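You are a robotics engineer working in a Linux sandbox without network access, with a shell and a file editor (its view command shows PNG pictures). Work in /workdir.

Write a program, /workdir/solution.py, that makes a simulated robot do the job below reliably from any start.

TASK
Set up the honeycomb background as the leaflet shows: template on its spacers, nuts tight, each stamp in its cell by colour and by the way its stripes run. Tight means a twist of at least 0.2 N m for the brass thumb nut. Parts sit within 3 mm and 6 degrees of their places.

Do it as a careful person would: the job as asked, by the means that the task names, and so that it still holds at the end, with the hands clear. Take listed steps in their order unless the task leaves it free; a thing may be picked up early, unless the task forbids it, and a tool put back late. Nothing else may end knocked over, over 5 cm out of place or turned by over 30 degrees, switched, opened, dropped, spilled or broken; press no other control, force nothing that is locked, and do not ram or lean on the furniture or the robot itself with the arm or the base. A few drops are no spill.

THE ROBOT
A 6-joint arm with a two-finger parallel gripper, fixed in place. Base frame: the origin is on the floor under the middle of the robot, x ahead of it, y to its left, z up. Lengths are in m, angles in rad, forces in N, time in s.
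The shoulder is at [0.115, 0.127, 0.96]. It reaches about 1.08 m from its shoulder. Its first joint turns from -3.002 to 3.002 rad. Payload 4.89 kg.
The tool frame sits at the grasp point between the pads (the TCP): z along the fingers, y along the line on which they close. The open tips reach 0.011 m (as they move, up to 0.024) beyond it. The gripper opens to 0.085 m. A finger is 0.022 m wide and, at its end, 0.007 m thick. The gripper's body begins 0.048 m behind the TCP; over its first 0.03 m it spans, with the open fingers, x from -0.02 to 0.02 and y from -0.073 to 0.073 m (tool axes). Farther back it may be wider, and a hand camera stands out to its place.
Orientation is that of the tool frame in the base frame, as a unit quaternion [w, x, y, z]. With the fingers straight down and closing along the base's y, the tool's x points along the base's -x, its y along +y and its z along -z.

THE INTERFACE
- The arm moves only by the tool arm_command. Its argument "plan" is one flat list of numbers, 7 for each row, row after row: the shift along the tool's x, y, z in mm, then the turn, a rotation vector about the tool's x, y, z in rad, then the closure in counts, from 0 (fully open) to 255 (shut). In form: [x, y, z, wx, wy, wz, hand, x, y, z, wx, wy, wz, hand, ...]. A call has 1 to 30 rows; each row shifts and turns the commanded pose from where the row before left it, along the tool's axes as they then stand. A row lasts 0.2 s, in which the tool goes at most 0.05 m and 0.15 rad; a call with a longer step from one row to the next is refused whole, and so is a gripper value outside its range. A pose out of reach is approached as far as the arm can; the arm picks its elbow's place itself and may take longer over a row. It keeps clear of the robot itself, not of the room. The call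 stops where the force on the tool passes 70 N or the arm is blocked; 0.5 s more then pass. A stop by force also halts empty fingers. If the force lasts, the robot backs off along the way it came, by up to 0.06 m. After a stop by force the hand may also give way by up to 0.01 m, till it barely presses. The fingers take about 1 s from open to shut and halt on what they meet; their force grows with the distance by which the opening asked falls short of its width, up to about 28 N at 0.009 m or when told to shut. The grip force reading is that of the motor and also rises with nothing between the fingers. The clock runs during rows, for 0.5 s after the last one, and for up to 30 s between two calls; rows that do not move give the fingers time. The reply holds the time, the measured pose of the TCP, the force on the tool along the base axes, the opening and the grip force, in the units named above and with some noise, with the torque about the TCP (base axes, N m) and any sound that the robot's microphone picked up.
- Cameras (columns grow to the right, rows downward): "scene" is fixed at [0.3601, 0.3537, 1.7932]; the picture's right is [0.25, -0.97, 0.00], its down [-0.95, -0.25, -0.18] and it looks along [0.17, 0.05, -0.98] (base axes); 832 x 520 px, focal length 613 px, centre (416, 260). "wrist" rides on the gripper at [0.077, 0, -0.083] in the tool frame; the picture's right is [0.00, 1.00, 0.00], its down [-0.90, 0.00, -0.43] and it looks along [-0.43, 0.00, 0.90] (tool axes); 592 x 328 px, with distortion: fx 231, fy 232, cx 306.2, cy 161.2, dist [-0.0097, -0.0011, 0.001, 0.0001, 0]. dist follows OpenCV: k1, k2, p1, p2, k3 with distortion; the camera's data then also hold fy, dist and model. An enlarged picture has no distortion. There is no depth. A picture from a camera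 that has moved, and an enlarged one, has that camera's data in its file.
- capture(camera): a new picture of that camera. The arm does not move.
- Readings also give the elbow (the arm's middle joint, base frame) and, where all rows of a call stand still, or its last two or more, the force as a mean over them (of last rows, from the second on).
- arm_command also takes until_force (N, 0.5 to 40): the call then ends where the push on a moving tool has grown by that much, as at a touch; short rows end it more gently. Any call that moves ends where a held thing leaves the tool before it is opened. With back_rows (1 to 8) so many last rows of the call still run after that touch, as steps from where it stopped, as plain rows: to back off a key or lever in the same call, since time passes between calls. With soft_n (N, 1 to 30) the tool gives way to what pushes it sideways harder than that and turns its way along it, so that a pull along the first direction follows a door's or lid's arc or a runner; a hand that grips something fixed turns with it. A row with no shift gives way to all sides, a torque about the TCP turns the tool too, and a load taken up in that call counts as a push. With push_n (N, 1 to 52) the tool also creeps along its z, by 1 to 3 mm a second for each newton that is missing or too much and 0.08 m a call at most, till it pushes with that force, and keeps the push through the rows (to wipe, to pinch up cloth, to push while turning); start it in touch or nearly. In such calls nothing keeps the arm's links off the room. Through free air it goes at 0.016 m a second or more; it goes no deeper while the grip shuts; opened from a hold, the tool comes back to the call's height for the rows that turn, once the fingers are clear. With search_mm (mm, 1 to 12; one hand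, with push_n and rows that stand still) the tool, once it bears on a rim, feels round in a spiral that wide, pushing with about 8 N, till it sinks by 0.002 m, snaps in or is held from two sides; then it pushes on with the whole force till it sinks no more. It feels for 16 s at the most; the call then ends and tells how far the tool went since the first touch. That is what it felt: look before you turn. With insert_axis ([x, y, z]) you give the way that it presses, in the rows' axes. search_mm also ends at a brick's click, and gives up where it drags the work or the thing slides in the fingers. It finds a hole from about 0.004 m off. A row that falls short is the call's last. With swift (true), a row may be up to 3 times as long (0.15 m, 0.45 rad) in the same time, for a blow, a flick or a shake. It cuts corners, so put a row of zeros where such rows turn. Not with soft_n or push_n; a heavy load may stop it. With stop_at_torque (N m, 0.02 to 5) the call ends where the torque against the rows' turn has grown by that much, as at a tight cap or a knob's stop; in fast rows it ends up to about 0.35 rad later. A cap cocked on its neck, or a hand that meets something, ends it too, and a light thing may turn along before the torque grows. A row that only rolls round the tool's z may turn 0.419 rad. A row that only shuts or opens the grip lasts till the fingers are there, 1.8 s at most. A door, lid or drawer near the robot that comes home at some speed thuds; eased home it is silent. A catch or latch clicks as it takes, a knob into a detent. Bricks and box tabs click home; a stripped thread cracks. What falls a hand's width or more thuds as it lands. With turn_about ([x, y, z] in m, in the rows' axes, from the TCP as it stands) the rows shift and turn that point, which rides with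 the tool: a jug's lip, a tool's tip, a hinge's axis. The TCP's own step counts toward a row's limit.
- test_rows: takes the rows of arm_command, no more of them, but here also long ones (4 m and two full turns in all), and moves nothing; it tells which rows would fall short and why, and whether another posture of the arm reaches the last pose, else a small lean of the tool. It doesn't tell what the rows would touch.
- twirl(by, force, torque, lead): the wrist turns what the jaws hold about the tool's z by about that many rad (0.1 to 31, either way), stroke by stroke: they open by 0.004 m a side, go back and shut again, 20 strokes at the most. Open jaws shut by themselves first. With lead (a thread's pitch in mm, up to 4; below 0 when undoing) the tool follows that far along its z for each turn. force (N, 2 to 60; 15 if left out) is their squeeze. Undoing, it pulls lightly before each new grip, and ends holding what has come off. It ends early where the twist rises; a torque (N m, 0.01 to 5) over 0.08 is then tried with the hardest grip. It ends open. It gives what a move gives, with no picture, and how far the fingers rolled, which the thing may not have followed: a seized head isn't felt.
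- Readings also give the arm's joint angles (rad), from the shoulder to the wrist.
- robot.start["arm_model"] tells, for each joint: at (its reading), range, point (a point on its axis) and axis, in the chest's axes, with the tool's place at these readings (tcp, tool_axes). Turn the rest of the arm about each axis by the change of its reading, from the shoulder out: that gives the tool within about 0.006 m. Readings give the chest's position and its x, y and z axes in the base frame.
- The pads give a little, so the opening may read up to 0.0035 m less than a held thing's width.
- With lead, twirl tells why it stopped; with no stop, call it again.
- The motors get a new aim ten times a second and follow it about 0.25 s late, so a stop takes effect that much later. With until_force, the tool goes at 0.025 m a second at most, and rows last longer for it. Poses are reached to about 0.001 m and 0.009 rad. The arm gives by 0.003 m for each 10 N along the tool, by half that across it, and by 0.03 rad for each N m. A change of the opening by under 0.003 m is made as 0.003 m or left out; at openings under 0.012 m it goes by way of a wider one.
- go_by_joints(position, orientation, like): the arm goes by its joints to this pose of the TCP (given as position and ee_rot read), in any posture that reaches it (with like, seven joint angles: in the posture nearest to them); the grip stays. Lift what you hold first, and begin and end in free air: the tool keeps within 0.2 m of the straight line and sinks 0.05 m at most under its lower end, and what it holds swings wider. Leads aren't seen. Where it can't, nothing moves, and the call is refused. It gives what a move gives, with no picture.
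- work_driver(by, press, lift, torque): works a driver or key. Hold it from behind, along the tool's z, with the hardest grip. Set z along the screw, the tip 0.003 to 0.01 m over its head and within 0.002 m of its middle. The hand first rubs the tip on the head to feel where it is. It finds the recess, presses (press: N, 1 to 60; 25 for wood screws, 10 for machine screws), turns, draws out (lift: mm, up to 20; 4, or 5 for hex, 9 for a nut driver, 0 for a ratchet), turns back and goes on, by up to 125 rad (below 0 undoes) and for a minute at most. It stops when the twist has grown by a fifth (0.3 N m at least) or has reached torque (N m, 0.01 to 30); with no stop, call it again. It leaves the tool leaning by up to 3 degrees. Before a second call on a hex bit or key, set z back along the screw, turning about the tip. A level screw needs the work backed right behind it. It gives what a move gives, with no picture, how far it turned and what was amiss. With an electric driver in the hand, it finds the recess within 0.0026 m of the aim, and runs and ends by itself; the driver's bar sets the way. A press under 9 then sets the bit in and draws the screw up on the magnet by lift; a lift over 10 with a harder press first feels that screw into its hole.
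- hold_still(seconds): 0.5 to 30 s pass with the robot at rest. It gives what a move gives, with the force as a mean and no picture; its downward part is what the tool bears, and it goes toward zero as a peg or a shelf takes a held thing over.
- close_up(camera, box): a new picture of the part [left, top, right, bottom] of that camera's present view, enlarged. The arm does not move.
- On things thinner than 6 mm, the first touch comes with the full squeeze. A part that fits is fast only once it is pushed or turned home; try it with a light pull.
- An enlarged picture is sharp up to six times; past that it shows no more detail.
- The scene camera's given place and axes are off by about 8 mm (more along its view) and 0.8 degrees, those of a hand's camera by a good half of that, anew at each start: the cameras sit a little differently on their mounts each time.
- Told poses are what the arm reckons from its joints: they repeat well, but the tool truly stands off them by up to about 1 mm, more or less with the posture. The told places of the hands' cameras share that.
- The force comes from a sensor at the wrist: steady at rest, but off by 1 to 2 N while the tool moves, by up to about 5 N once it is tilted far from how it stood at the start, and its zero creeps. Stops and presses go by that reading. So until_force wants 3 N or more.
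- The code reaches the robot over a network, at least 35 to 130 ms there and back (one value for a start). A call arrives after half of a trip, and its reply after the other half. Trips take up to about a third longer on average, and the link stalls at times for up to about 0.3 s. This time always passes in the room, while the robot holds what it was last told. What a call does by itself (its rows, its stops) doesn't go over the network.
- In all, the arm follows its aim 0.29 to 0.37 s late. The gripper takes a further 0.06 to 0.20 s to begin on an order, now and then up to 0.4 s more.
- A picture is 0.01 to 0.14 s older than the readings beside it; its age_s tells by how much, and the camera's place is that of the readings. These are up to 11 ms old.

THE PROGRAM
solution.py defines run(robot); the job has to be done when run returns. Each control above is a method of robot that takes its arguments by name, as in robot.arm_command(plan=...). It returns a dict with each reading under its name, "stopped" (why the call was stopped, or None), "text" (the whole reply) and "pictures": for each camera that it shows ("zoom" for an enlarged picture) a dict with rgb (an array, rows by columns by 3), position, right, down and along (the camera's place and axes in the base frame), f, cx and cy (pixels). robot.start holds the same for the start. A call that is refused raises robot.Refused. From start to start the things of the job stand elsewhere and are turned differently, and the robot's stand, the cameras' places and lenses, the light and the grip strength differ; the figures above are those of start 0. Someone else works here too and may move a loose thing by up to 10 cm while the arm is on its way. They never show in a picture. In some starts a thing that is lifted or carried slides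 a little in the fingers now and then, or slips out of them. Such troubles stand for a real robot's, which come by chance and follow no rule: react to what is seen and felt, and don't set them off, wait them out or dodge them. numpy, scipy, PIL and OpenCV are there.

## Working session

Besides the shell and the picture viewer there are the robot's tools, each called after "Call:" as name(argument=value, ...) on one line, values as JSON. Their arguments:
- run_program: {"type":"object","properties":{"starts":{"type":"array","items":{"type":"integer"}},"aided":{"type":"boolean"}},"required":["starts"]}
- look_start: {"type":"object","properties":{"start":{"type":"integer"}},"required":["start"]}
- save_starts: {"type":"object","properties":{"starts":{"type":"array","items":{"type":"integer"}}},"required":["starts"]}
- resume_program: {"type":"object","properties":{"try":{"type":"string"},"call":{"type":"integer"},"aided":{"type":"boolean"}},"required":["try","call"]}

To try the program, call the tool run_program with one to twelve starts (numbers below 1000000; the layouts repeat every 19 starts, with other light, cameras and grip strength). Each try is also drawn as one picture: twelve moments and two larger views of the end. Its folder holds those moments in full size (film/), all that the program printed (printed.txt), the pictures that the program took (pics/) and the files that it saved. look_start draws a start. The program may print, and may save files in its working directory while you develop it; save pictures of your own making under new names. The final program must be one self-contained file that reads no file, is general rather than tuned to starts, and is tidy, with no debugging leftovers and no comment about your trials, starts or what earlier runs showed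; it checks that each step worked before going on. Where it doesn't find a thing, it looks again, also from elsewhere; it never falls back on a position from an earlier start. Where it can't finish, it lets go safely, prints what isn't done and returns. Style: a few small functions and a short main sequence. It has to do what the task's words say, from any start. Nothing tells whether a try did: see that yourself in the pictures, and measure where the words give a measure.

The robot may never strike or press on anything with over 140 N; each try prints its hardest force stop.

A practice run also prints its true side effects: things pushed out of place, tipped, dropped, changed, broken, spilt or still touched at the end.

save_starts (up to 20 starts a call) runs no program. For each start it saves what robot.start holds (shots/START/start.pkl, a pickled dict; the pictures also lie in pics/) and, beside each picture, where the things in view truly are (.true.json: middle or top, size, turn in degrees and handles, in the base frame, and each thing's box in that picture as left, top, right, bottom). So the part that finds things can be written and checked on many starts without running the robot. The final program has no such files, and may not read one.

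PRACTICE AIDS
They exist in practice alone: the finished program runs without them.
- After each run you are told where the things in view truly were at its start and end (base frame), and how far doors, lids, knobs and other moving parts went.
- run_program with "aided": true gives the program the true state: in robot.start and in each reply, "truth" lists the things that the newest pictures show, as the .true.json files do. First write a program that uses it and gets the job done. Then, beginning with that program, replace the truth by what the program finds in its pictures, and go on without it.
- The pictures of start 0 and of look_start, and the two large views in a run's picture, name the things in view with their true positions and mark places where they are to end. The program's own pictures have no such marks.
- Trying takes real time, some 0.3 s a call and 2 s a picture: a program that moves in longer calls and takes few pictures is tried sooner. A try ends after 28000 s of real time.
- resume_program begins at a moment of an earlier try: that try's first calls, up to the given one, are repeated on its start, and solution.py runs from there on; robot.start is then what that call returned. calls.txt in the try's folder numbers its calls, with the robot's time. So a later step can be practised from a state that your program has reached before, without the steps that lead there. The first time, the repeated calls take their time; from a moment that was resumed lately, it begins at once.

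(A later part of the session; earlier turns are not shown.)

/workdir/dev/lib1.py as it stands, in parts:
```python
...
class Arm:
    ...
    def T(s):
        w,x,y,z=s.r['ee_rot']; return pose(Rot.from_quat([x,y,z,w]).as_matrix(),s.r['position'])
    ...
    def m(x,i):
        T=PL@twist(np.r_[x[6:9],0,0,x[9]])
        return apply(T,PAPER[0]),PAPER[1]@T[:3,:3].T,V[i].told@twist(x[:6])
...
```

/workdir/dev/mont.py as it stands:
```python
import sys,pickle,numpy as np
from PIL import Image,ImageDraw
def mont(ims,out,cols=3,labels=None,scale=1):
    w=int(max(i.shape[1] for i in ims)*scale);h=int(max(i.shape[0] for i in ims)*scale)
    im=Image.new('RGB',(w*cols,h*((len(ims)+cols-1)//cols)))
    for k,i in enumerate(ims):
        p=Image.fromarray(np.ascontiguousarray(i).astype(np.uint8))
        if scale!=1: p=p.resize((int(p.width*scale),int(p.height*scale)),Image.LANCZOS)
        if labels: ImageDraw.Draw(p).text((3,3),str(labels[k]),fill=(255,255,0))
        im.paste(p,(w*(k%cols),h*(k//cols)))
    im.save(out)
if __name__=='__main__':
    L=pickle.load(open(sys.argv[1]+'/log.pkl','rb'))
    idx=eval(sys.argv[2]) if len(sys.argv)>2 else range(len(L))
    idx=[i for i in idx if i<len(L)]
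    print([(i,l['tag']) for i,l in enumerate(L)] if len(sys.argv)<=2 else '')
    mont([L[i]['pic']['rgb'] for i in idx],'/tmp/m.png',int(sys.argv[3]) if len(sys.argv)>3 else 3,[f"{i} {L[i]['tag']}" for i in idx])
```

View /workdir/start0/pics/000_scene.png

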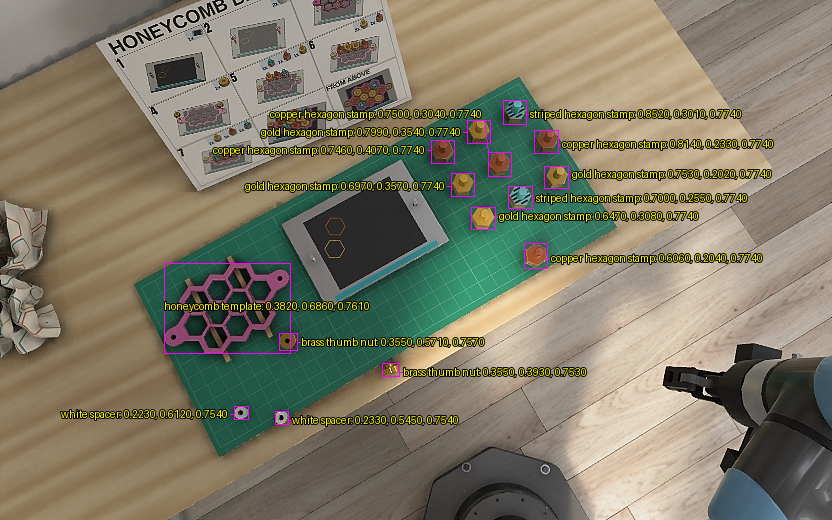

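```bash
cd /workdir; python3 dev/mont.py runs/005_start0; cat shots/3/pics/*scene.true.json | head -120; ls shots/3 shots/3/pics; cat dev/col.py
```

```text
[(0, 'survey'), (1, 'survey'), (2, 'leaflet'), (3, 'plate'), (4, 'stud'), (5, 'stud'), (6, 'plate'), (7, 'stud'), (8, 'stud'), (9, 'plate'), (10, 'stud'), (11, 'stud'), (12, 'plate'), (13, 'plate'), (14, 'plate'), (15, 'plate'), (16, 'honeycomb template'), (17, 'white spacer'), (18, 'white spacer'), (19, 'gold hexagon stamp'), (20, 'striped hexagon stamp'), (21, 'brass thumb nut'), (22, 'brass thumb nut'), (23, 'fingers'), (24, 'fingers'), (25, 'fingers'), (26, 'fingers'), (27, '')]
{"time_s": 0.0, "things": [{"name": "honeycomb template", "centre": [0.346, 0.863, 0.761], "size": [0.23, 0.129, 0.008], "yaw": -45.0, "tilt": 0, "foot_top_z": [0.757, 0.765], "box": [293, 309, 383, 409]}, {"name": "white spacer", "centre": [0.142, 0.75, 0.749], "size": [0.02, 0.02, 0.01], "yaw": 142.0, "tilt": 90, "foot_top_z": [0.736, 0.762], "box": [416, 452, 427, 465]}, {"name": "white spacer", "centre": [0.231, 0.776, 0.754], "size": [0.02, 0.02, 0.01], "yaw": 70.0, "tilt": 0, "foot_top_z": [0.749, 0.759], "box": [391, 404, 403, 417]}, {"name": "gold hexagon stamp", "centre": [0.661, 0.534, 0.774], "size": [0.034, 0.039, 0.05], "yaw": -40.0, "tilt": 0, "foot_top_z": [0.749, 0.799], "box": [468, 182, 486, 206]}, {"name": "copper hexagon stamp", "centre": [0.694, 0.605, 0.774], "size": [0.034, 0.039, 0.05], "yaw": 20.0, "tilt": 0, "foot_top_z": [0.749, 0.799], "box": [432, 175, 449, 199]}, {"name": "striped hexagon stamp", "centre": [0.665, 0.431, 0.774], "size": [0.034, 0.039, 0.05], "yaw": -45.0, "tilt": 0, "foot_top_z": [0.749, 0.799], "box": [515, 174, 533, 198]}, {"name": "copper hexagon stamp", "centre": [0.714, 0.481, 0.774], "size":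 [0.034, 0.039, 0.05], "yaw": -33.0, "tilt": 0, "foot_top_z": [0.749, 0.799], "box": [487, 159, 505, 184]}, {"name": "gold hexagon stamp", "centre": [0.764, 0.53, 0.774], "size": [0.034, 0.039, 0.05], "yaw": -49.0, "tilt": 0, "foot_top_z": [0.749, 0.799], "box": [459, 146, 476, 170]}, {"name": "gold hexagon stamp", "centre": [0.852, 0.354, 0.765], "size": [0.034, 0.039, 0.05], "yaw": -104.0, "tilt": 0, "foot_top_z": [0.74, 0.79], "box": [526, 109, 543, 132]}, {"name": "copper hexagon stamp", "centre": [0.776, 0.405, 0.774], "size": [0.034, 0.039, 0.05], "yaw": 62.0, "tilt": 0, "foot_top_z": [0.749, 0.799], "box": [513, 134, 531, 157]}, {"name": "striped hexagon stamp", "centre": [0.817, 0.477, 0.774], "size": [0.034, 0.039, 0.05], "yaw": -45.0, "tilt": 0, "foot_top_z": [0.749, 0.799], "box": [478, 125, 494, 148]}, {"name": "copper hexagon stamp", "centre": [0.561, 0.402, 0.774], "size": [0.034, 0.039, 0.05], "yaw": -136.0, "tilt": 0, "foot_top_z": [0.749, 0.799], "box": [541, 219, 562, 234]}, {"name": "gold hexagon stamp", "centre": [0.63, 0.484, 0.774], "size": [0.034, 0.039, 0.05], "yaw": 130.0, "tilt": 0, "foot_top_z": [0.749, 0.799], "box": [495, 190, 511, 215]}, {"name": "brass thumb nut", "centre": [0.231, 0.661, 0.753], "size": [0.027, 0.026, 0.016], "yaw": -40.0, "tilt": 90, "foot_top_z": [0.74, 0.766], "box": [455, 391, 469, 408]}, {"name": "brass thumb nut", "centre": [0.366, 0.616, 0.757], "size": [0.027, 0.026, 0.016], "yaw": 123.0, "tilt": 0, "foot_top_z": [0.749, 0.765], "box": [462, 318, 478, 334]}, {"name": "green project board", "centre": [0.502, 0.643, 0.748], "size": [0.78, 0.33, 0.017], "yaw": -45.0, "tilt": 0, "foot_top_z": [0.74, 0.757], "box": [244, 119, 605, 485]}]}shots/3:
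pics
start.pkl

shots/3/pics:
000_scene.json
000_scene.png
000_scene.true.json
000_wrist.json
000_wrist.png
000_wrist.true.json
import sys,glob,json; sys.path.insert(0,'dev')
from vis0 import *; from mont import mont
from collections import defaultdict
np.set_printoptions(precision=2,suppress=True,linewidth=150)
S=defaultdict(list); ims=[]; lab=[]
for d in sorted(glob.glob('shots/*'),key=lambda s:int(s.split('/')[1])):
    st=pickle.load(open(d+'/start.pkl','rb')); v=View(st['pictures']['scene']); T=json.load(open(d+'/pics/000_scene.true.json'))['things']
    hsv=cv2.cvtColor(v.img/255,cv2.COLOR_RGB2HSV)
    for t in T:
        l,tp,r,b=t['box']
        if 'board' in t['name']: continue
        if 'stamp' in t['name']: p=hsv[(tp+b)//2-2:(tp+b)//2+3,(l+r)//2-2:(l+r)//2+3].reshape(-1,3)
        else:
            q=hsv[max(tp,0):b,max(l,0):r].reshape(-1,3)
            if 'spacer' in t['name']: p=q[np.argsort(q[:,1])[:len(q)//6]]
            elif 'nut' in t['name']: p=q[np.argsort(-q[:,1]*(q[:,0]<70))[:len(q)//5]]
            else: p=q[(q[:,0]>270)&(q[:,1]>.3)]
        if len(p): S[t['name']].append(np.median(p,0))
    g=hsv[(hsv[...,0]>120)&(hsv[...,0]<190)&(hsv[...,1]>.35)]; S['mat'].append(np.median(g,0))
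    w=hsv[(hsv[...,0]>15)&(hsv[...,0]<60)&(hsv[...,1]>.3)]; S['wood'].append(np.median(w,0)); S['wood99'].append(np.percentile(w,97,axis=0))
    if int(d.split('/')[1])>21: ims.append(v.rgb); lab.append(d)
for k,x in S.items(): print(k,len(x),*np.percentile(x,[0,3,50,97,100],axis=0).T)
mont(ims[:20],'/tmp/m.png',4,lab,scale=.5)
```

```bash
cd /workdir; sed -i "s/        l,tp,r,b=t\['box'\]/        if 'box' not in t: continue\n        l,tp,r,b=t['box']/" dev/col.py; python3 dev/col.py
```

```text
honeycomb template 43 [318.77 323.33 330.1  338.56 340.41] [0.41 0.42 0.44 0.47 0.49] [0.33 0.36 0.46 0.54 0.58]
white spacer 86 [ 29.49  34.67  60.95 124.37 147.17] [0.02 0.02 0.06 0.15 0.18] [0.38 0.47 0.59 0.73 0.8 ]
gold hexagon stamp 172 [35.77 37.25 40.97 44.47 45.08] [0.54 0.67 0.72 0.77 0.81] [0.32 0.34 0.47 0.79 0.93]
copper hexagon stamp 172 [16.21 16.94 18.77 20.31 20.89] [0.61 0.64 0.71 0.77 0.78] [0.26 0.3  0.41 0.69 0.79]
striped hexagon stamp 86 [ 46.9  161.09 174.67 183.2  186.13] [0.03 0.38 0.44 0.51 0.54] [0.15 0.28 0.4  0.66 0.74]
brass thumb nut 84 [35.62 36.62 39.74 42.6  44.55] [0.65 0.68 0.71 0.76 0.77] [0.26 0.31 0.4  0.57 0.64]
mat 43 [151.43 152.69 158.   162.48 164.92] [0.52 0.54 0.58 0.63 0.64] [0.28 0.29 0.35 0.42 0.5 ]
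wood 43 [31.2  31.97 36.65 40.84 41.31] [0.31 0.33 0.35 0.4  0.42] [0.39 0.41 0.51 0.64 0.67]
wood99 43 [33.24 33.97 38.77 43.82 44.26] [0.41 0.43 0.5  0.62 0.67] [0.57 0.6  0.74 0.91 0.95]
```

View /tmp/m.png

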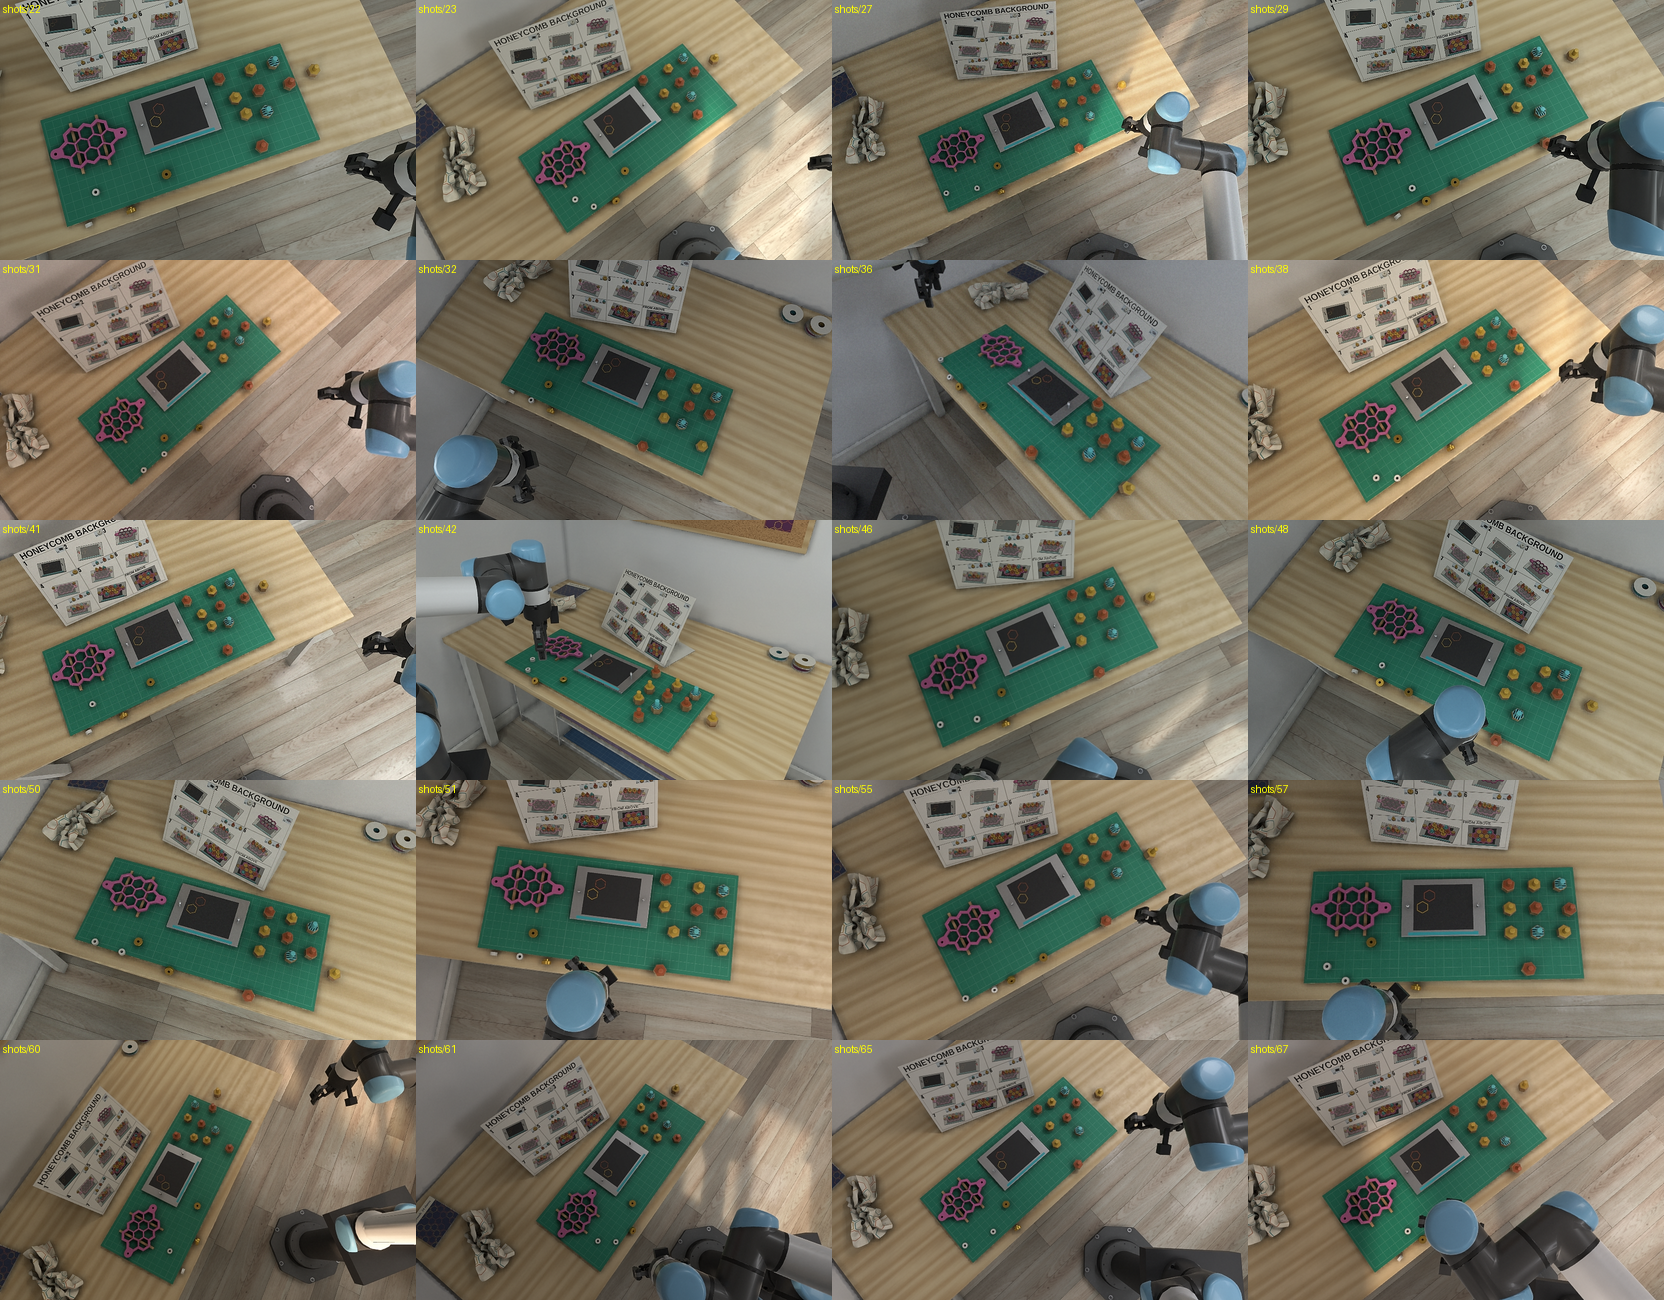

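```bash
cd /workdir; python3 dev/mont.py runs/005_start0 '[0,1,2,16,17,19,20,21,22,23,24,27]' 3
```

```text
(no output)
```

View /tmp/m.png

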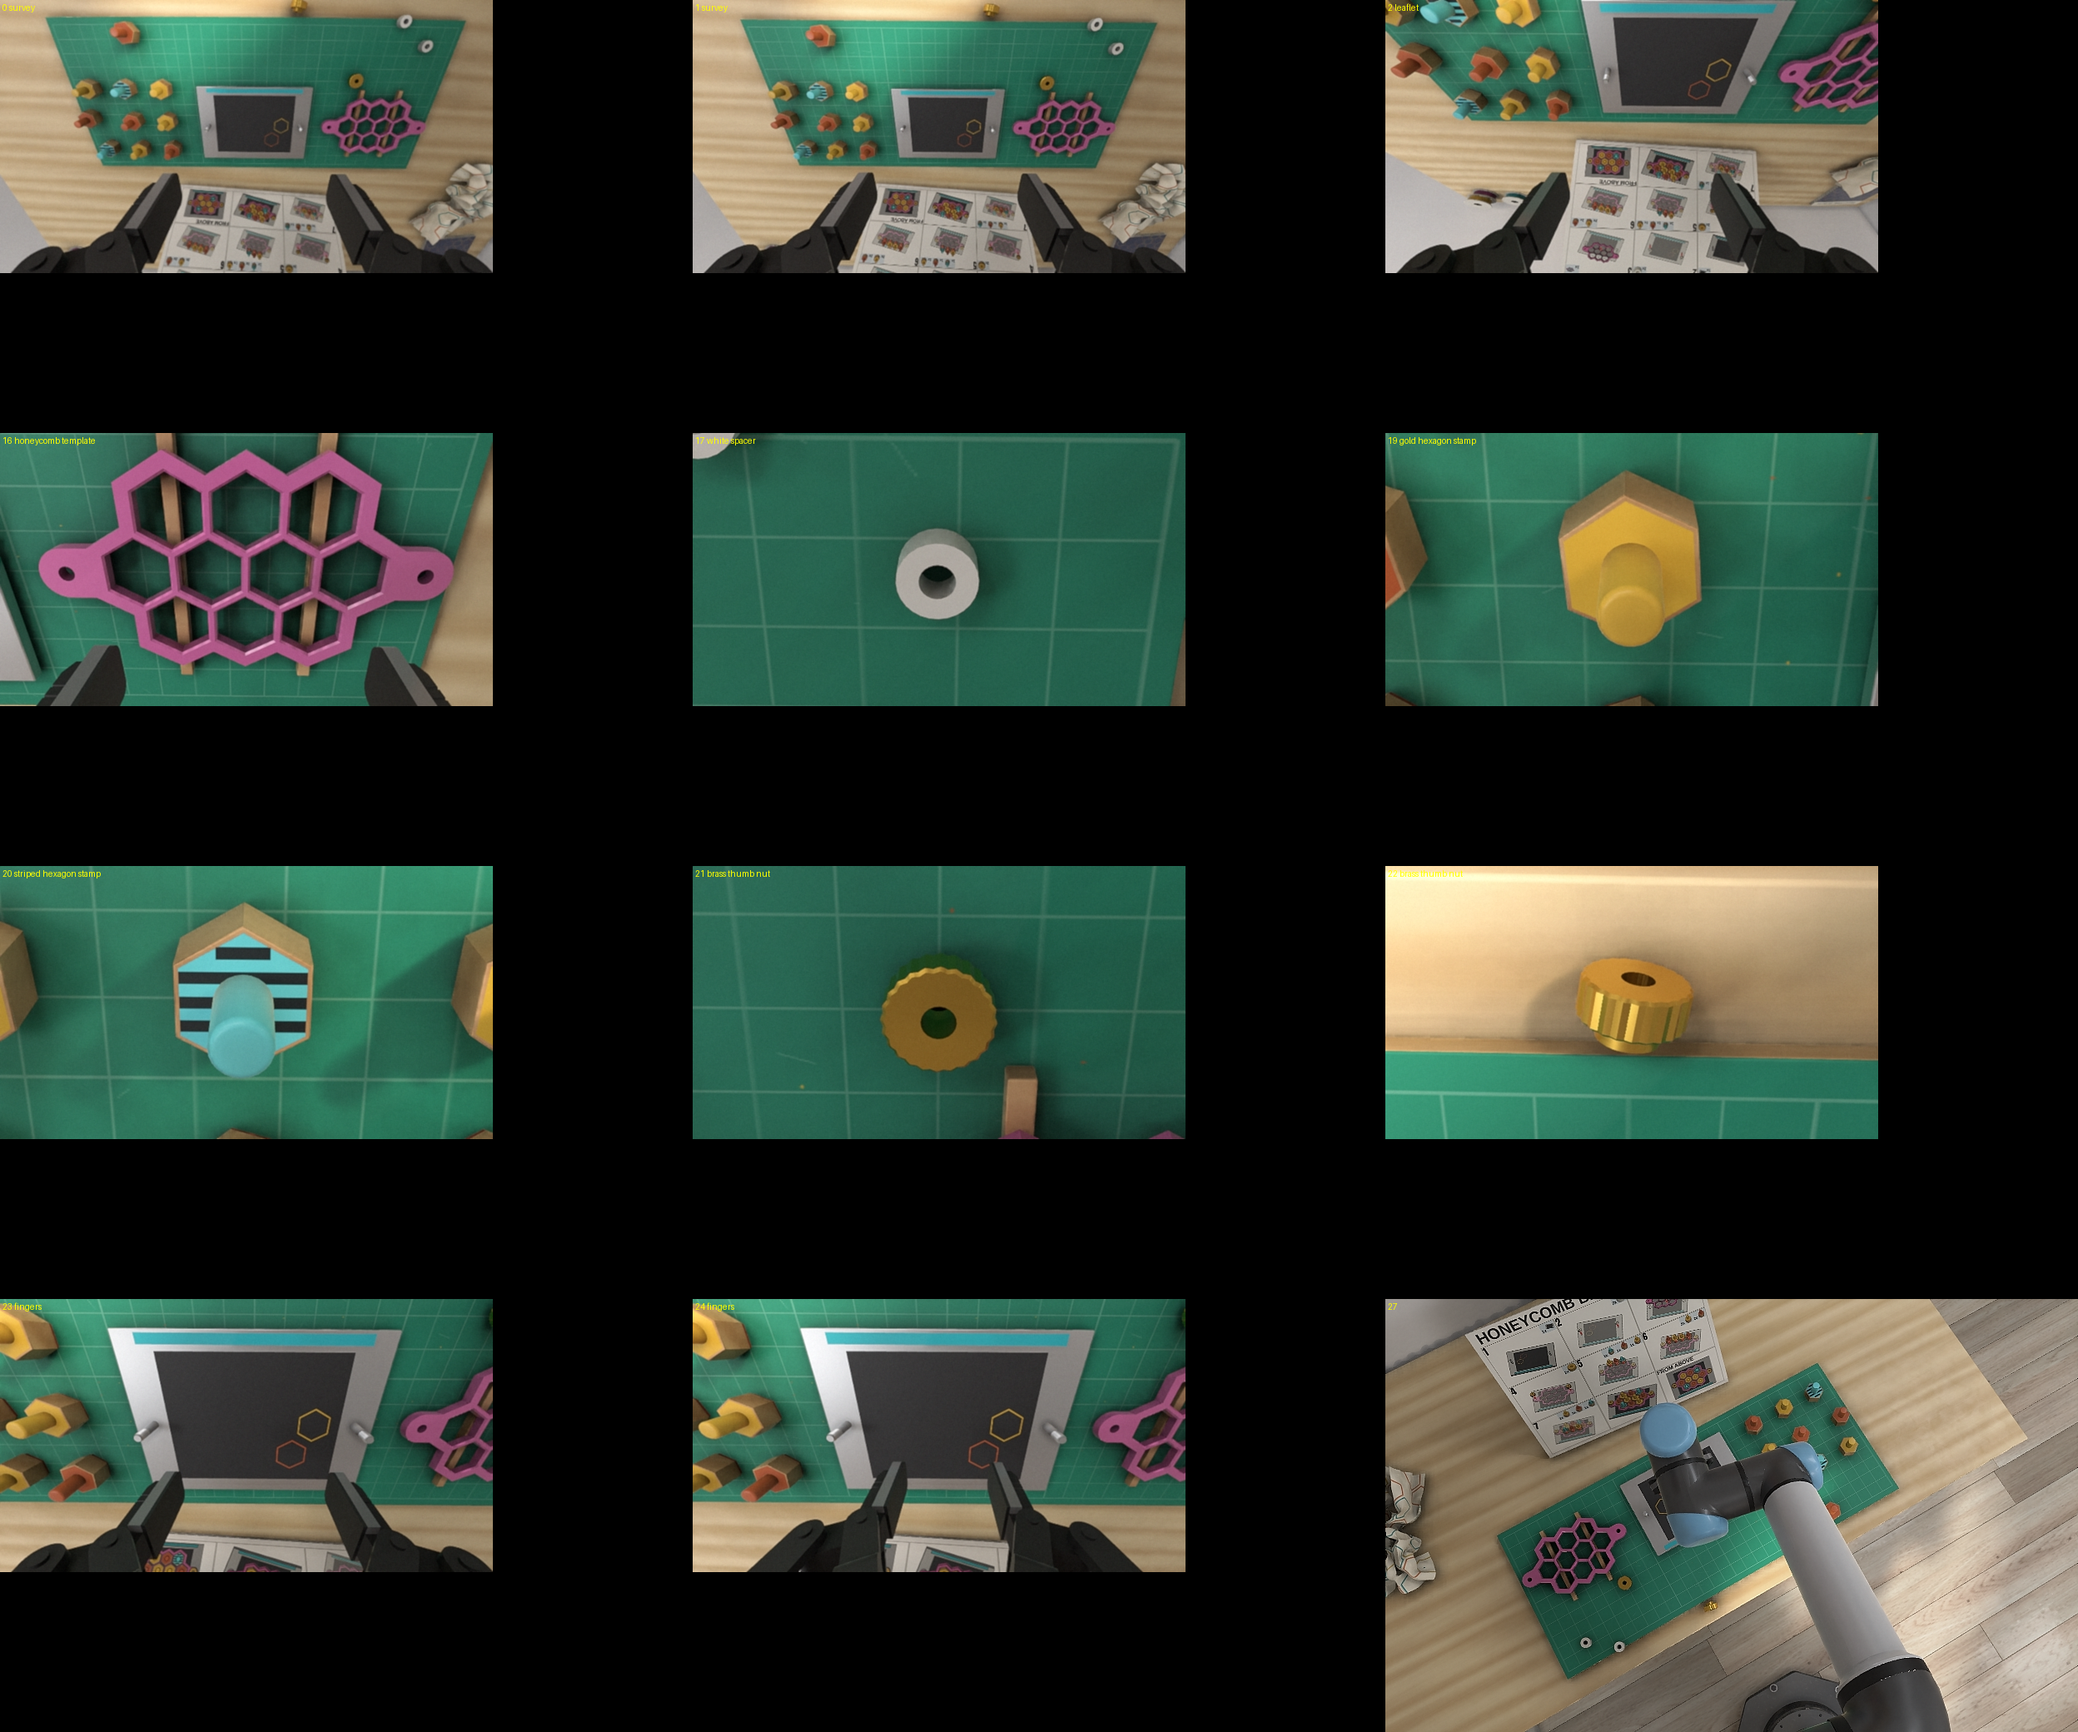

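```bash
cd /workdir; ls runs/003_start0 runs/003_start0/pics | head -40; python3 dev/mont.py runs/007_start2 '[19,20,22,25,26,27,28,30,31,32,33,43]' 3
```

```text
runs/003_start0:
calls.txt
film
film.png
pics
printed.txt
solution.py

runs/003_start0/pics:
000_scene.json
000_scene.png
000_wrist.json
000_wrist.png
001_zoom.json
001_zoom.png
002_zoom.json
002_zoom.png
003_zoom.json
003_zoom.png
004_zoom.json
004_zoom.png
005_zoom.json
005_zoom.png
006_zoom.json
006_zoom.png
007_zoom.json
007_zoom.png
008_zoom.json
008_zoom.png
```

View /tmp/m.png

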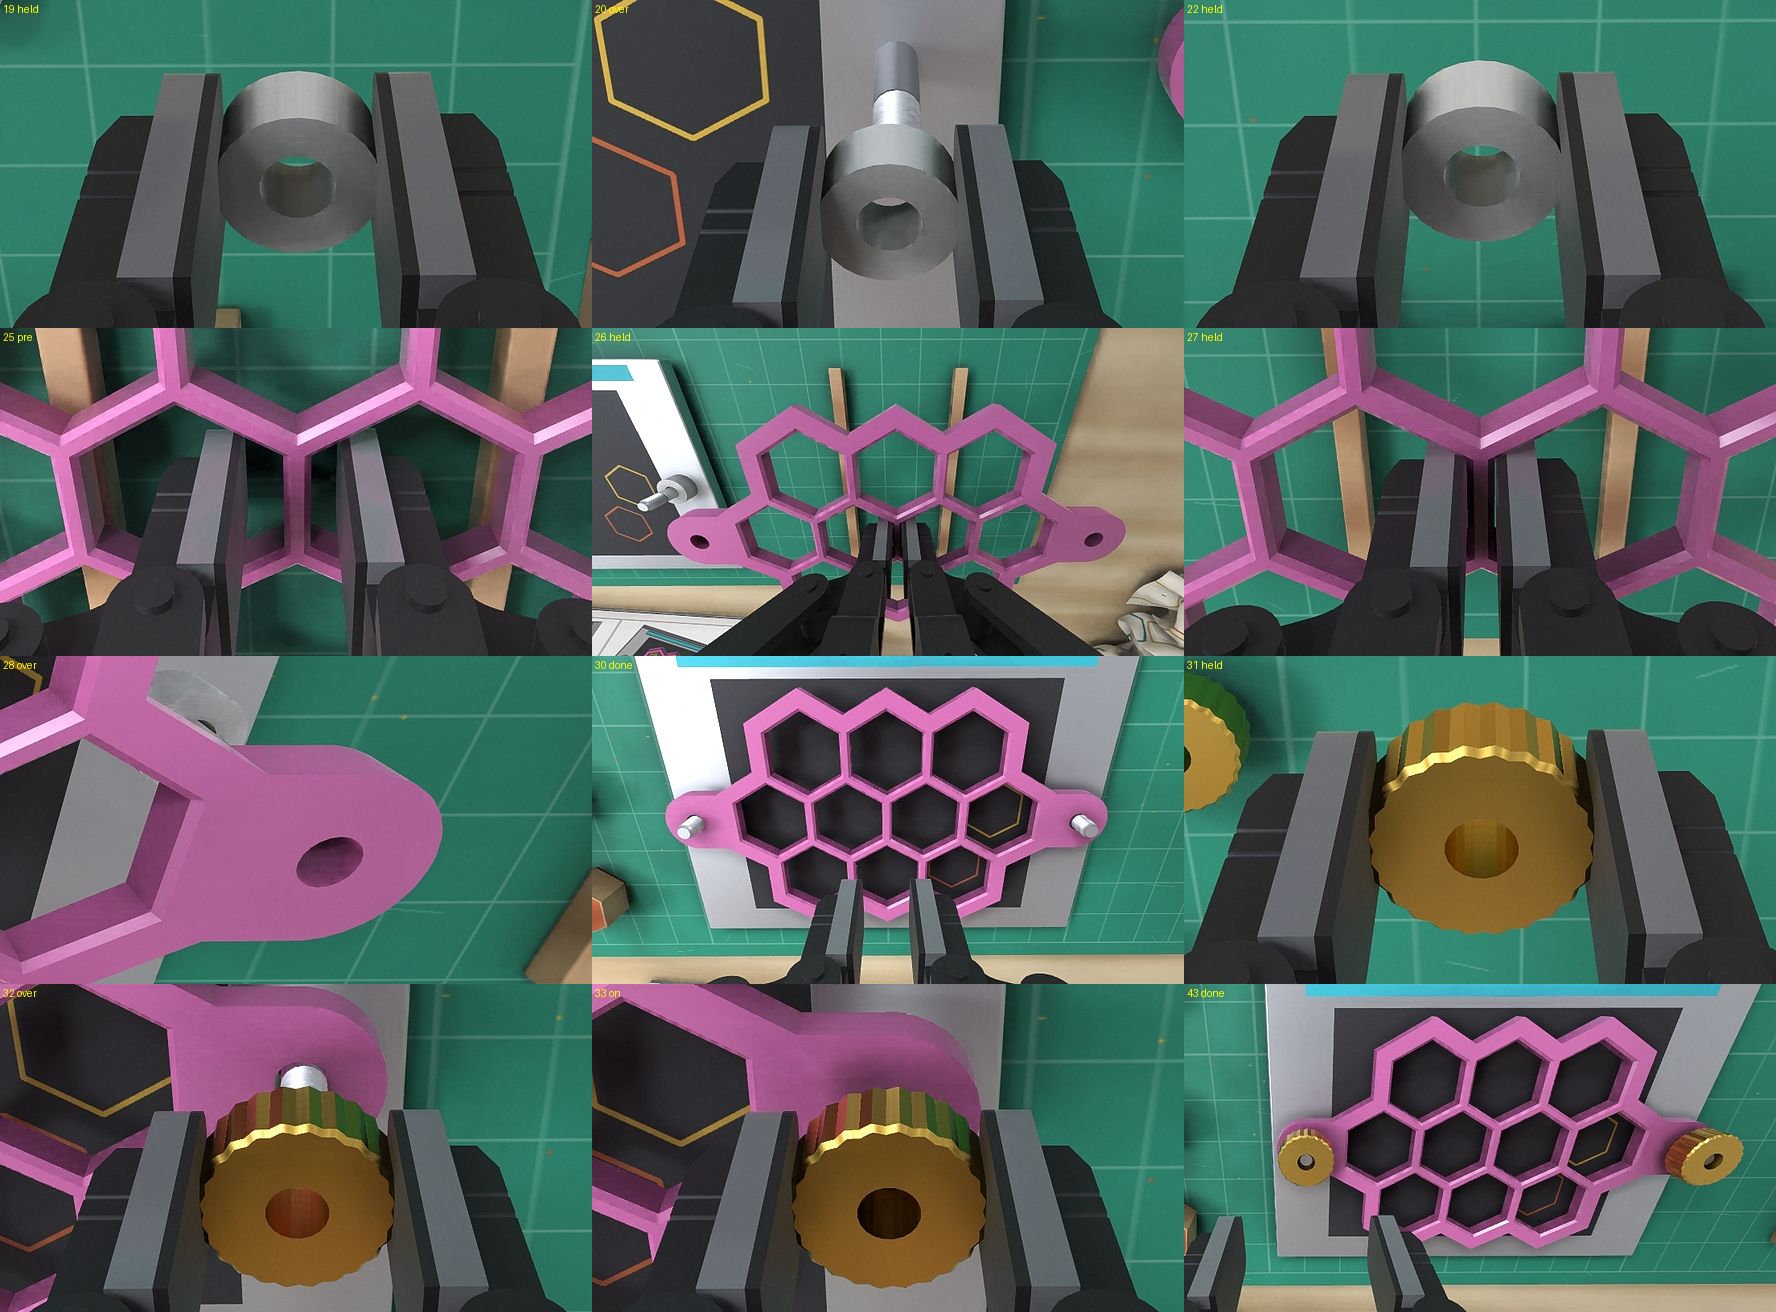

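```bash
cd /workdir; python3 -c "
import sys; sys.path.insert(0,'dev')
from mont import mont
import numpy as np
from PIL import Image
ims=[np.array(Image.open(f'runs/003_start0/pics/00{i}_zoom.png').convert('RGB')) for i in range(1,9)]
print([i.shape for i in ims])
mont(ims,'/tmp/m.png',3,list(range(1,9)),scale=.75)"
```

```text
[(520, 832, 3), (520, 832, 3), (520, 832, 3), (520, 832, 3), (520, 832, 3), (520, 832, 3), (520, 832, 3), (520, 832, 3)]
```

View /tmp/m.png

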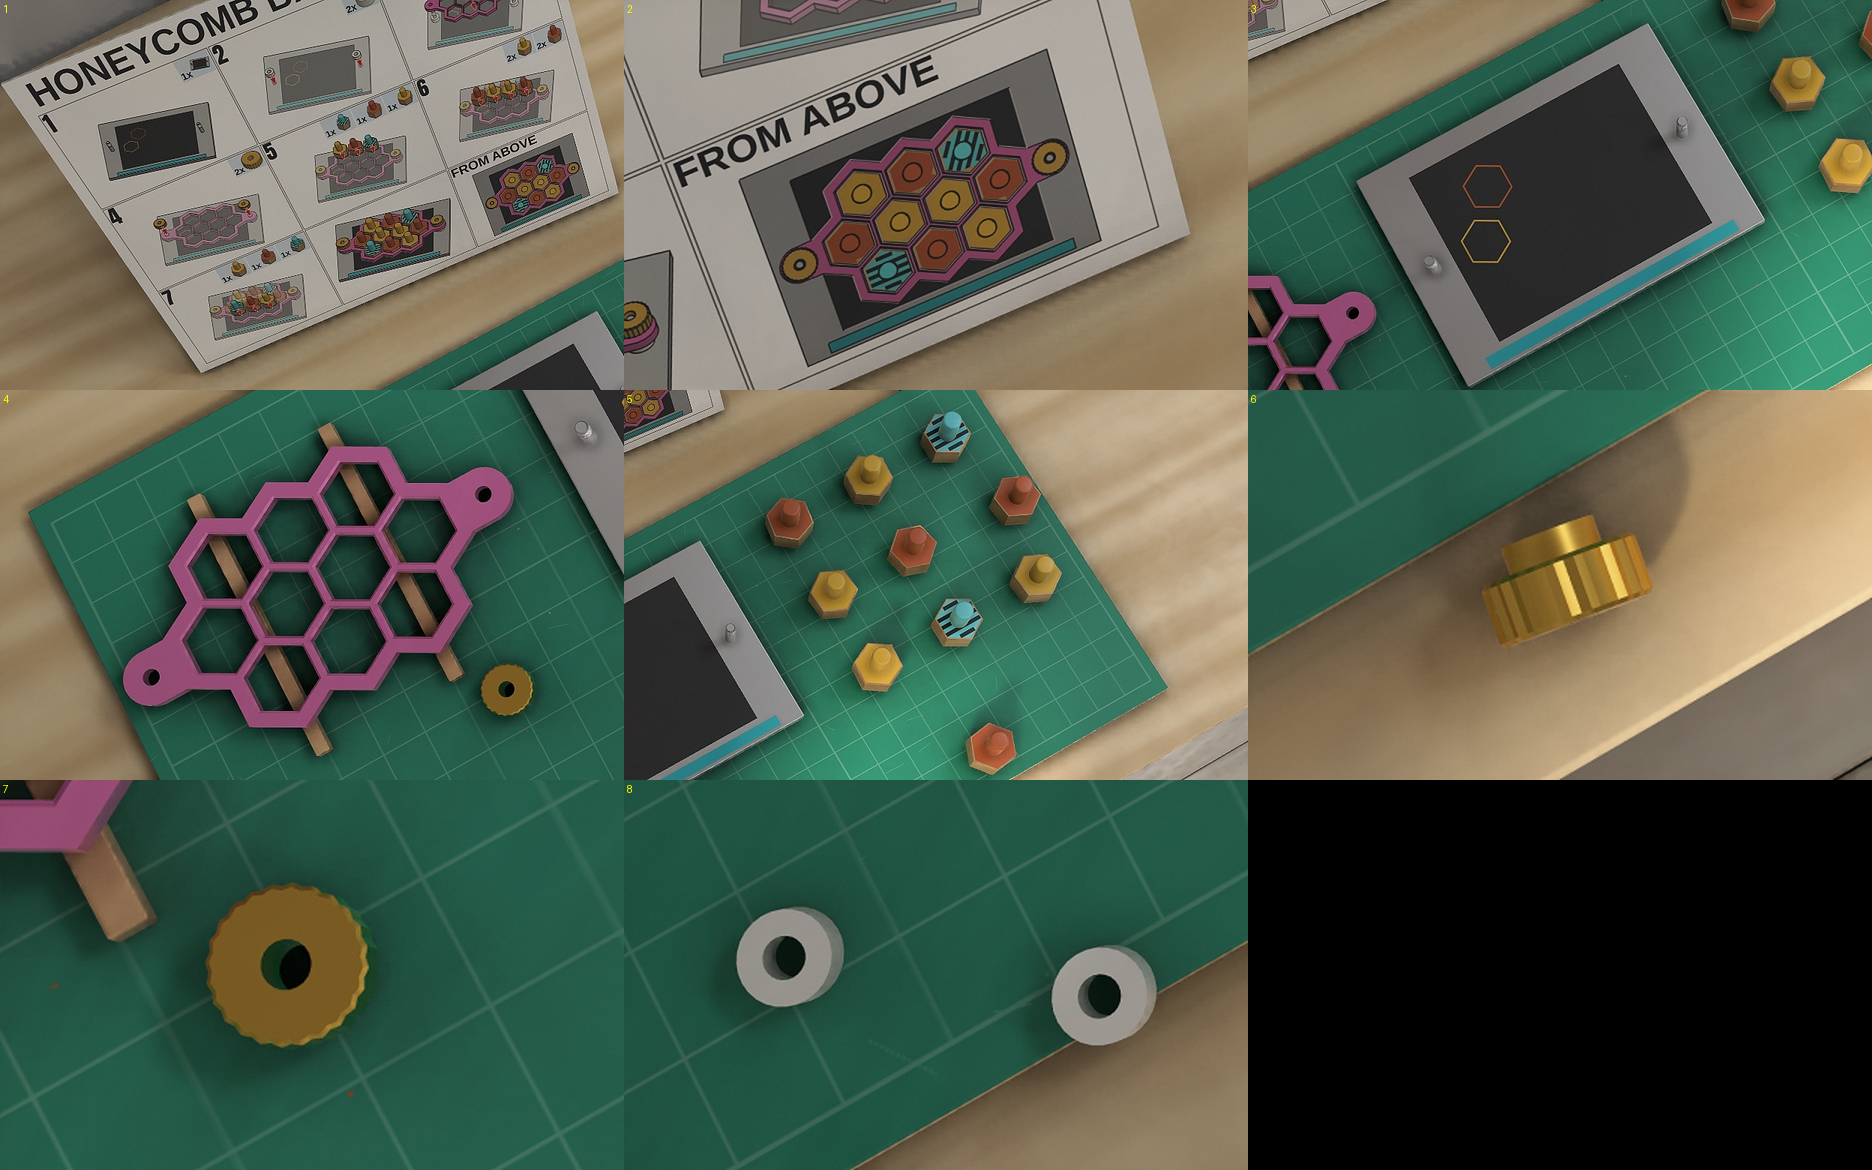

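```bash
cd /workdir; df -h . | tail -1; python3 -c "
import pickle,glob,numpy as np
np.set_printoptions(precision=3,suppress=True,linewidth=200)
for d in ['0','1','7','12','23','36','42','60']:
    s=pickle.load(open(f'shots/{d}/start.pkl','rb')); m=s['arm_model']
    print(d,s['position'],s['ee_rot'],s['chest position'],s['joint angles'])
print(m); print({k:v for k,v in s['pictures']['wrist'].items() if k!='rgb'})
"; cat runs/007_start2/pics/010_zoom.json; tail -5 runs/007_start2/calls.txt | cut -c1-300
```

```text
/dev/vda        252G  1.7G   80G   3% /
0 [0.4359, -0.0178, 0.9949] [0.001, 0.002, 1.0, 0.001] [-0.0001, 0.0001, 0.96] [-0.412, -0.281, 0.0, 2.194, 1.913, 1.569, -0.408]
1 [0.5225, 0.3207, 1.0816] [0.001, -0.001, 1.0, 0.0] [0.0, 0.0, 0.96] [0.367, 0.138, 0.0, 1.58, 1.719, 1.571, 0.365]
7 [0.3625, 0.2579, 1.0755] [0.001, 0.0, 1.0, 0.001] [0.0001, -0.0, 0.9599] [0.361, -0.274, 0.0, 1.977, 1.705, 1.569, 0.361]
12 [0.3569, 0.3527, 1.072] [0.0, 0.0, 1.0, 0.0] [0.0, -0.0002, 0.9599] [0.576, -0.105, 0.0, 1.852, 1.747, 1.571, 0.578]
23 [0.438, -0.0628, 1.0562] [0.0, 0.0, 1.0, 0.0] [0.0001, -0.0001, 0.9598] [-0.522, -0.304, 0.0, 2.047, 1.744, 1.571, -0.522]
36 [0.2378, 0.594, 1.0381] [0.0, 0.0, 1.0, 0.0] [-0.0002, -0.0002, 0.9599] [1.063, 0.293, 0.0, 1.499, 1.792, 1.571, 1.063]
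42 [0.3532, 0.2512, 1.0532] [-0.001, -0.001, 1.0, 0.0] [0.0001, 0.0002, 0.9604] [0.354, -0.293, 0.0, 2.047, 1.752, 1.571, 0.353]
60 [0.5403, 0.0648, 1.0249] [-0.001, 0.001, 1.0, 0.0] [0.0, 0.0001, 0.96] [-0.147, -0.019, 0.0, 1.895, 1.876, 1.571, -0.145]
{'at': [-0.14626, -0.0185, 0.0, 1.8949, 1.87553, 1.57097, -0.14399], 'range': [[-2.96706, 2.96706], [-1.65806, 1.95477], [0.0, 0.0], [0.03491, 2.86234], [-1.15192, 4.76475], [-2.96706, 2.96706], [-3.05433, 3.05433]], 'point': [[0.06, 0.0, 0.0], [0.0801, 0.1365, 0.0], [0.0801, 0.1365, 0.0], [0.0532, 0.0081, 0.4249], [0.4231, -0.0464, 0.307], [0.4416, 0.0792, 0.307], [0.5404, 0.0646, 0.2069]], 'axis': [[0.0, 0.0, 1.0], [0.1457, 0.9893, 0.0], [0.0, 0.0, 0.0], [0.1457, 0.9893, 0.0], [-0.1457, -0.9893, 0.0], [-0.9893, 0.1457, 0.0009], [-0.0009, -0.0001, -1.0]], 'slides': [False, False, False, False, False, False, False], 'tcp': [0.5403, 0.0646, 0.0649], 'tool_axes': [[-1.0, 0.0022, 0.0009], [0.0022, 1.0, -0.0001], [-0.0009, -0.0001, -1.0]]}
{'position': array([0.463, 0.065, 1.108]), 'right': array([-0.001,  1.   , -0.   ]), 'down': array([0.903, 0.001, 0.429]), 'along': array([ 0.429, -0.   , -0.903]), 'f': 231.0, 'cx': 306.2, 'cy': 161.2, 'fy': 232.0, 'dist': array([-0.01 , -0.001,  0.001,  0.   ,  0.   ]), 'model': 'radial', 'age_s': 0.023}
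{"position": [0.4346, 0.4818, 0.9562], "right": [-0.6547, 0.6485, -0.3885], "down": [0.5177, 0.7591, 0.3945], "along": [0.5507, 0.0571, -0.8327], "f": 303.2, "cx": 296.9, "cy": 216.3, "age_s": 0.082}114 468.5 s twirl
115 468.6 s close_up
116 469.7 s arm_command
117 471.2 s arm_command
118 471.2 s close_up
```

```bash
mkdir -p /workdir/src; cd /workdir; cat > src/a.py <<'EOF'
"""Sets up the honeycomb background: spacers, template, thumb nuts, then the stamps row by row.

All places are in the work frame: origin in the middle of the paper, x to the right, y to the back.
Parts are found by colour and measured by fitting their edges to pictures of the hand camera.
"""
from itertools import product

import cv2
import numpy as np
from numpy.linalg import inv, norm
from scipy.spatial.transform import Rotation

BOARD, BOARD_MIDDLE = np.array([.78, .33]), np.array([0, -.045, -.011])
PLATFORM, PAPER_SIZE = np.array([.24, .17]), np.array([.172, .136])
TABLE_HEIGHT, STUD_HEIGHT, STUDS = -.020, .031, (-.1, .1)
CELLS = [(.04 * (i - (count - 1) / 2), .03464 * row) for row, count in ((1, 3), (0, 4), (-1, 3))
         for i in range(count)]
DOWN = np.array([[0, -1, 0, 0], [-1, 0, 0, 0], [0, 0, -1, 0], [0, 0, 0, 1.]])
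COLOURS = {  # lowest and highest hue, saturation and value
    'mat': ((135, .35, .1), (172, 1, 9)),
    'wood': ((22, .2, .2), (50, .56, 9)),
    'white': ((0, 0, .42), (360, .2, 9)),
    'pink': ((295, .25, .15), (352, 1, 9)),
    'gold': ((31, .6, .15), (58, 1, 9)),
    'copper': ((4, .5, .15), (26, 1, 9)),
    'teal': ((172, .3, .25), (205, 1, 9)),
}


class Unfinished(Exception):
    """A step cannot be done."""


# ---------------------------------------------------------------- geometry

def frame(place=(0, 0, 0), turn=(0, 0, 0)):
    pose = np.eye(4)
    pose[:3, :3], pose[:3, 3] = Rotation.from_rotvec(turn).as_matrix(), place
    return pose


def spun(angle):
    return frame(turn=(0, 0, angle))


def raised(pose, height):
    return frame((0, 0, height)) @ pose


def turn_of(pose):
    return Rotation.from_matrix(pose[:3, :3]).as_rotvec()


def tilt_of(pose):
    return np.arccos(np.clip(pose[2, 2], -1, 1))


def apply(pose, points):
    return np.asarray(points) @ pose[:3, :3].T + pose[:3, 3]


def unit(vectors):
    return vectors / (norm(vectors, axis=-1, keepdims=True) + 1e-12)


def ring(sides, radius, middle=(0, 0)):
    angles = (np.arange(sides) + .5) * 2 * np.pi / sides
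    return np.c_[np.cos(angles), np.sin(angles)] * radius + middle


def hexagon(across, middle=(0, 0)):
    return ring(6, across / 3 ** .5, middle)


def rectangle(size):
    return np.array([(1, 1), (-1, 1), (-1, -1), (1, -1)]) * size / 2


def flat(points, height):
    return np.concatenate([points, np.full_like(points[..., :1], height)], axis=-1)


def grid(middle, half, step):
    """Points of a level raster around a place, as rows by columns by 3."""
    x, y = (np.arange(-h, h, step) for h in np.broadcast_to(half, 2))
    return flat(np.dstack(np.meshgrid(x, y)), 0) + middle


def solid(corners, bottom, top):
    """The planes of a convex prism; a point inside is below all of them."""
    normals = unit(np.cross(flat(np.roll(corners, -1, 0) - corners, 0), (0, 0, 1)))
    sides = np.c_[normals, -(normals[:, :2] * corners).sum(1)]
    return np.vstack([sides, (0, 0, 1, -top), (0, 0, -1, bottom)])


def hidden(points, eye, solids):
    """Which points have one of the solids between them and the eye."""
    rays, covered = unit(eye - points), np.zeros(points.shape[:-1], bool)
    for planes in solids:
        slope = rays @ planes[:, :3].T + 1e-12
        crossing = -(points @ planes[:, :3].T + planes[:, 3] + .0002) / slope
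        enters = np.where(slope < 0, crossing, 0).max(-1)
        covered |= np.maximum(enters, 0) < np.where(slope > 0, crossing, 1).min(-1)
    return covered


def edges(corners, bottom, top, sharp=False, hollow=False, spacing=.004):
    """Points on a prism's edges, each with its direction and the normals of the faces beside it.

    An edge counts where it is in outline; a sharp top rim counts from everywhere.
    """
    runs, up, found = flat(np.roll(corners, -1, 0) - corners, 0), np.array([0, 0, 1.]), []
    normals = unit(np.cross(runs, up)) * (-1 if hollow else 1)
    for corner, run, normal, before in zip(corners, runs, normals, np.roll(normals, 1, 0)):
        count = int(np.ceil(norm(run) / spacing))
        for share in (np.arange(count) + .5) / count:
            found.append((flat(corner, top) + share * run, unit(run), up, -up if sharp else normal))
            if top > bottom:
                found.append((flat(corner, bottom) + share * run, unit(run), -up, normal))
        for height in np.arange(bottom + .001, top, .002):
            found.append((flat(corner, height), up, normal, before))
    return np.array(found)


class Shape:
    """A part's model, with its foot at the origin, and how it is held."""

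    def __init__(self, name, bodies, marks, folds=1, width=0, grasp=0, depth=0):
        self.name, self.folds, self.width, self.grasp, self.depth = name, folds, width, grasp, depth
        self.solids = [solid(*body[:3]) for body in bodies]
        self.corners = np.vstack([flat(body[0], z) for body in bodies for z in body[1:3]])
        self.edges = np.vstack([edges(*body) for body in bodies] + marks)


PAPER = edges(rectangle(PAPER_SIZE), 0, 0, True)
EOF
cat > dev/shim.py <<'EOF'


# ---- dev shim
import pickle, time
np.set_printoptions(precision=2, suppress=True, linewidth=170)
REC = []
_f = None
def log(*a):
    global _f
    if _f is None: _f = open('log.txt', 'w')
    print(*a, file=_f, flush=True)
def six(T): return np.r_[T[:3, 3], turn_of(T)] * 1000
def things(r, name=''): return [t for t in r.get('truth', []) if name in t['name']]
EOF
```

```text
(no output)
```

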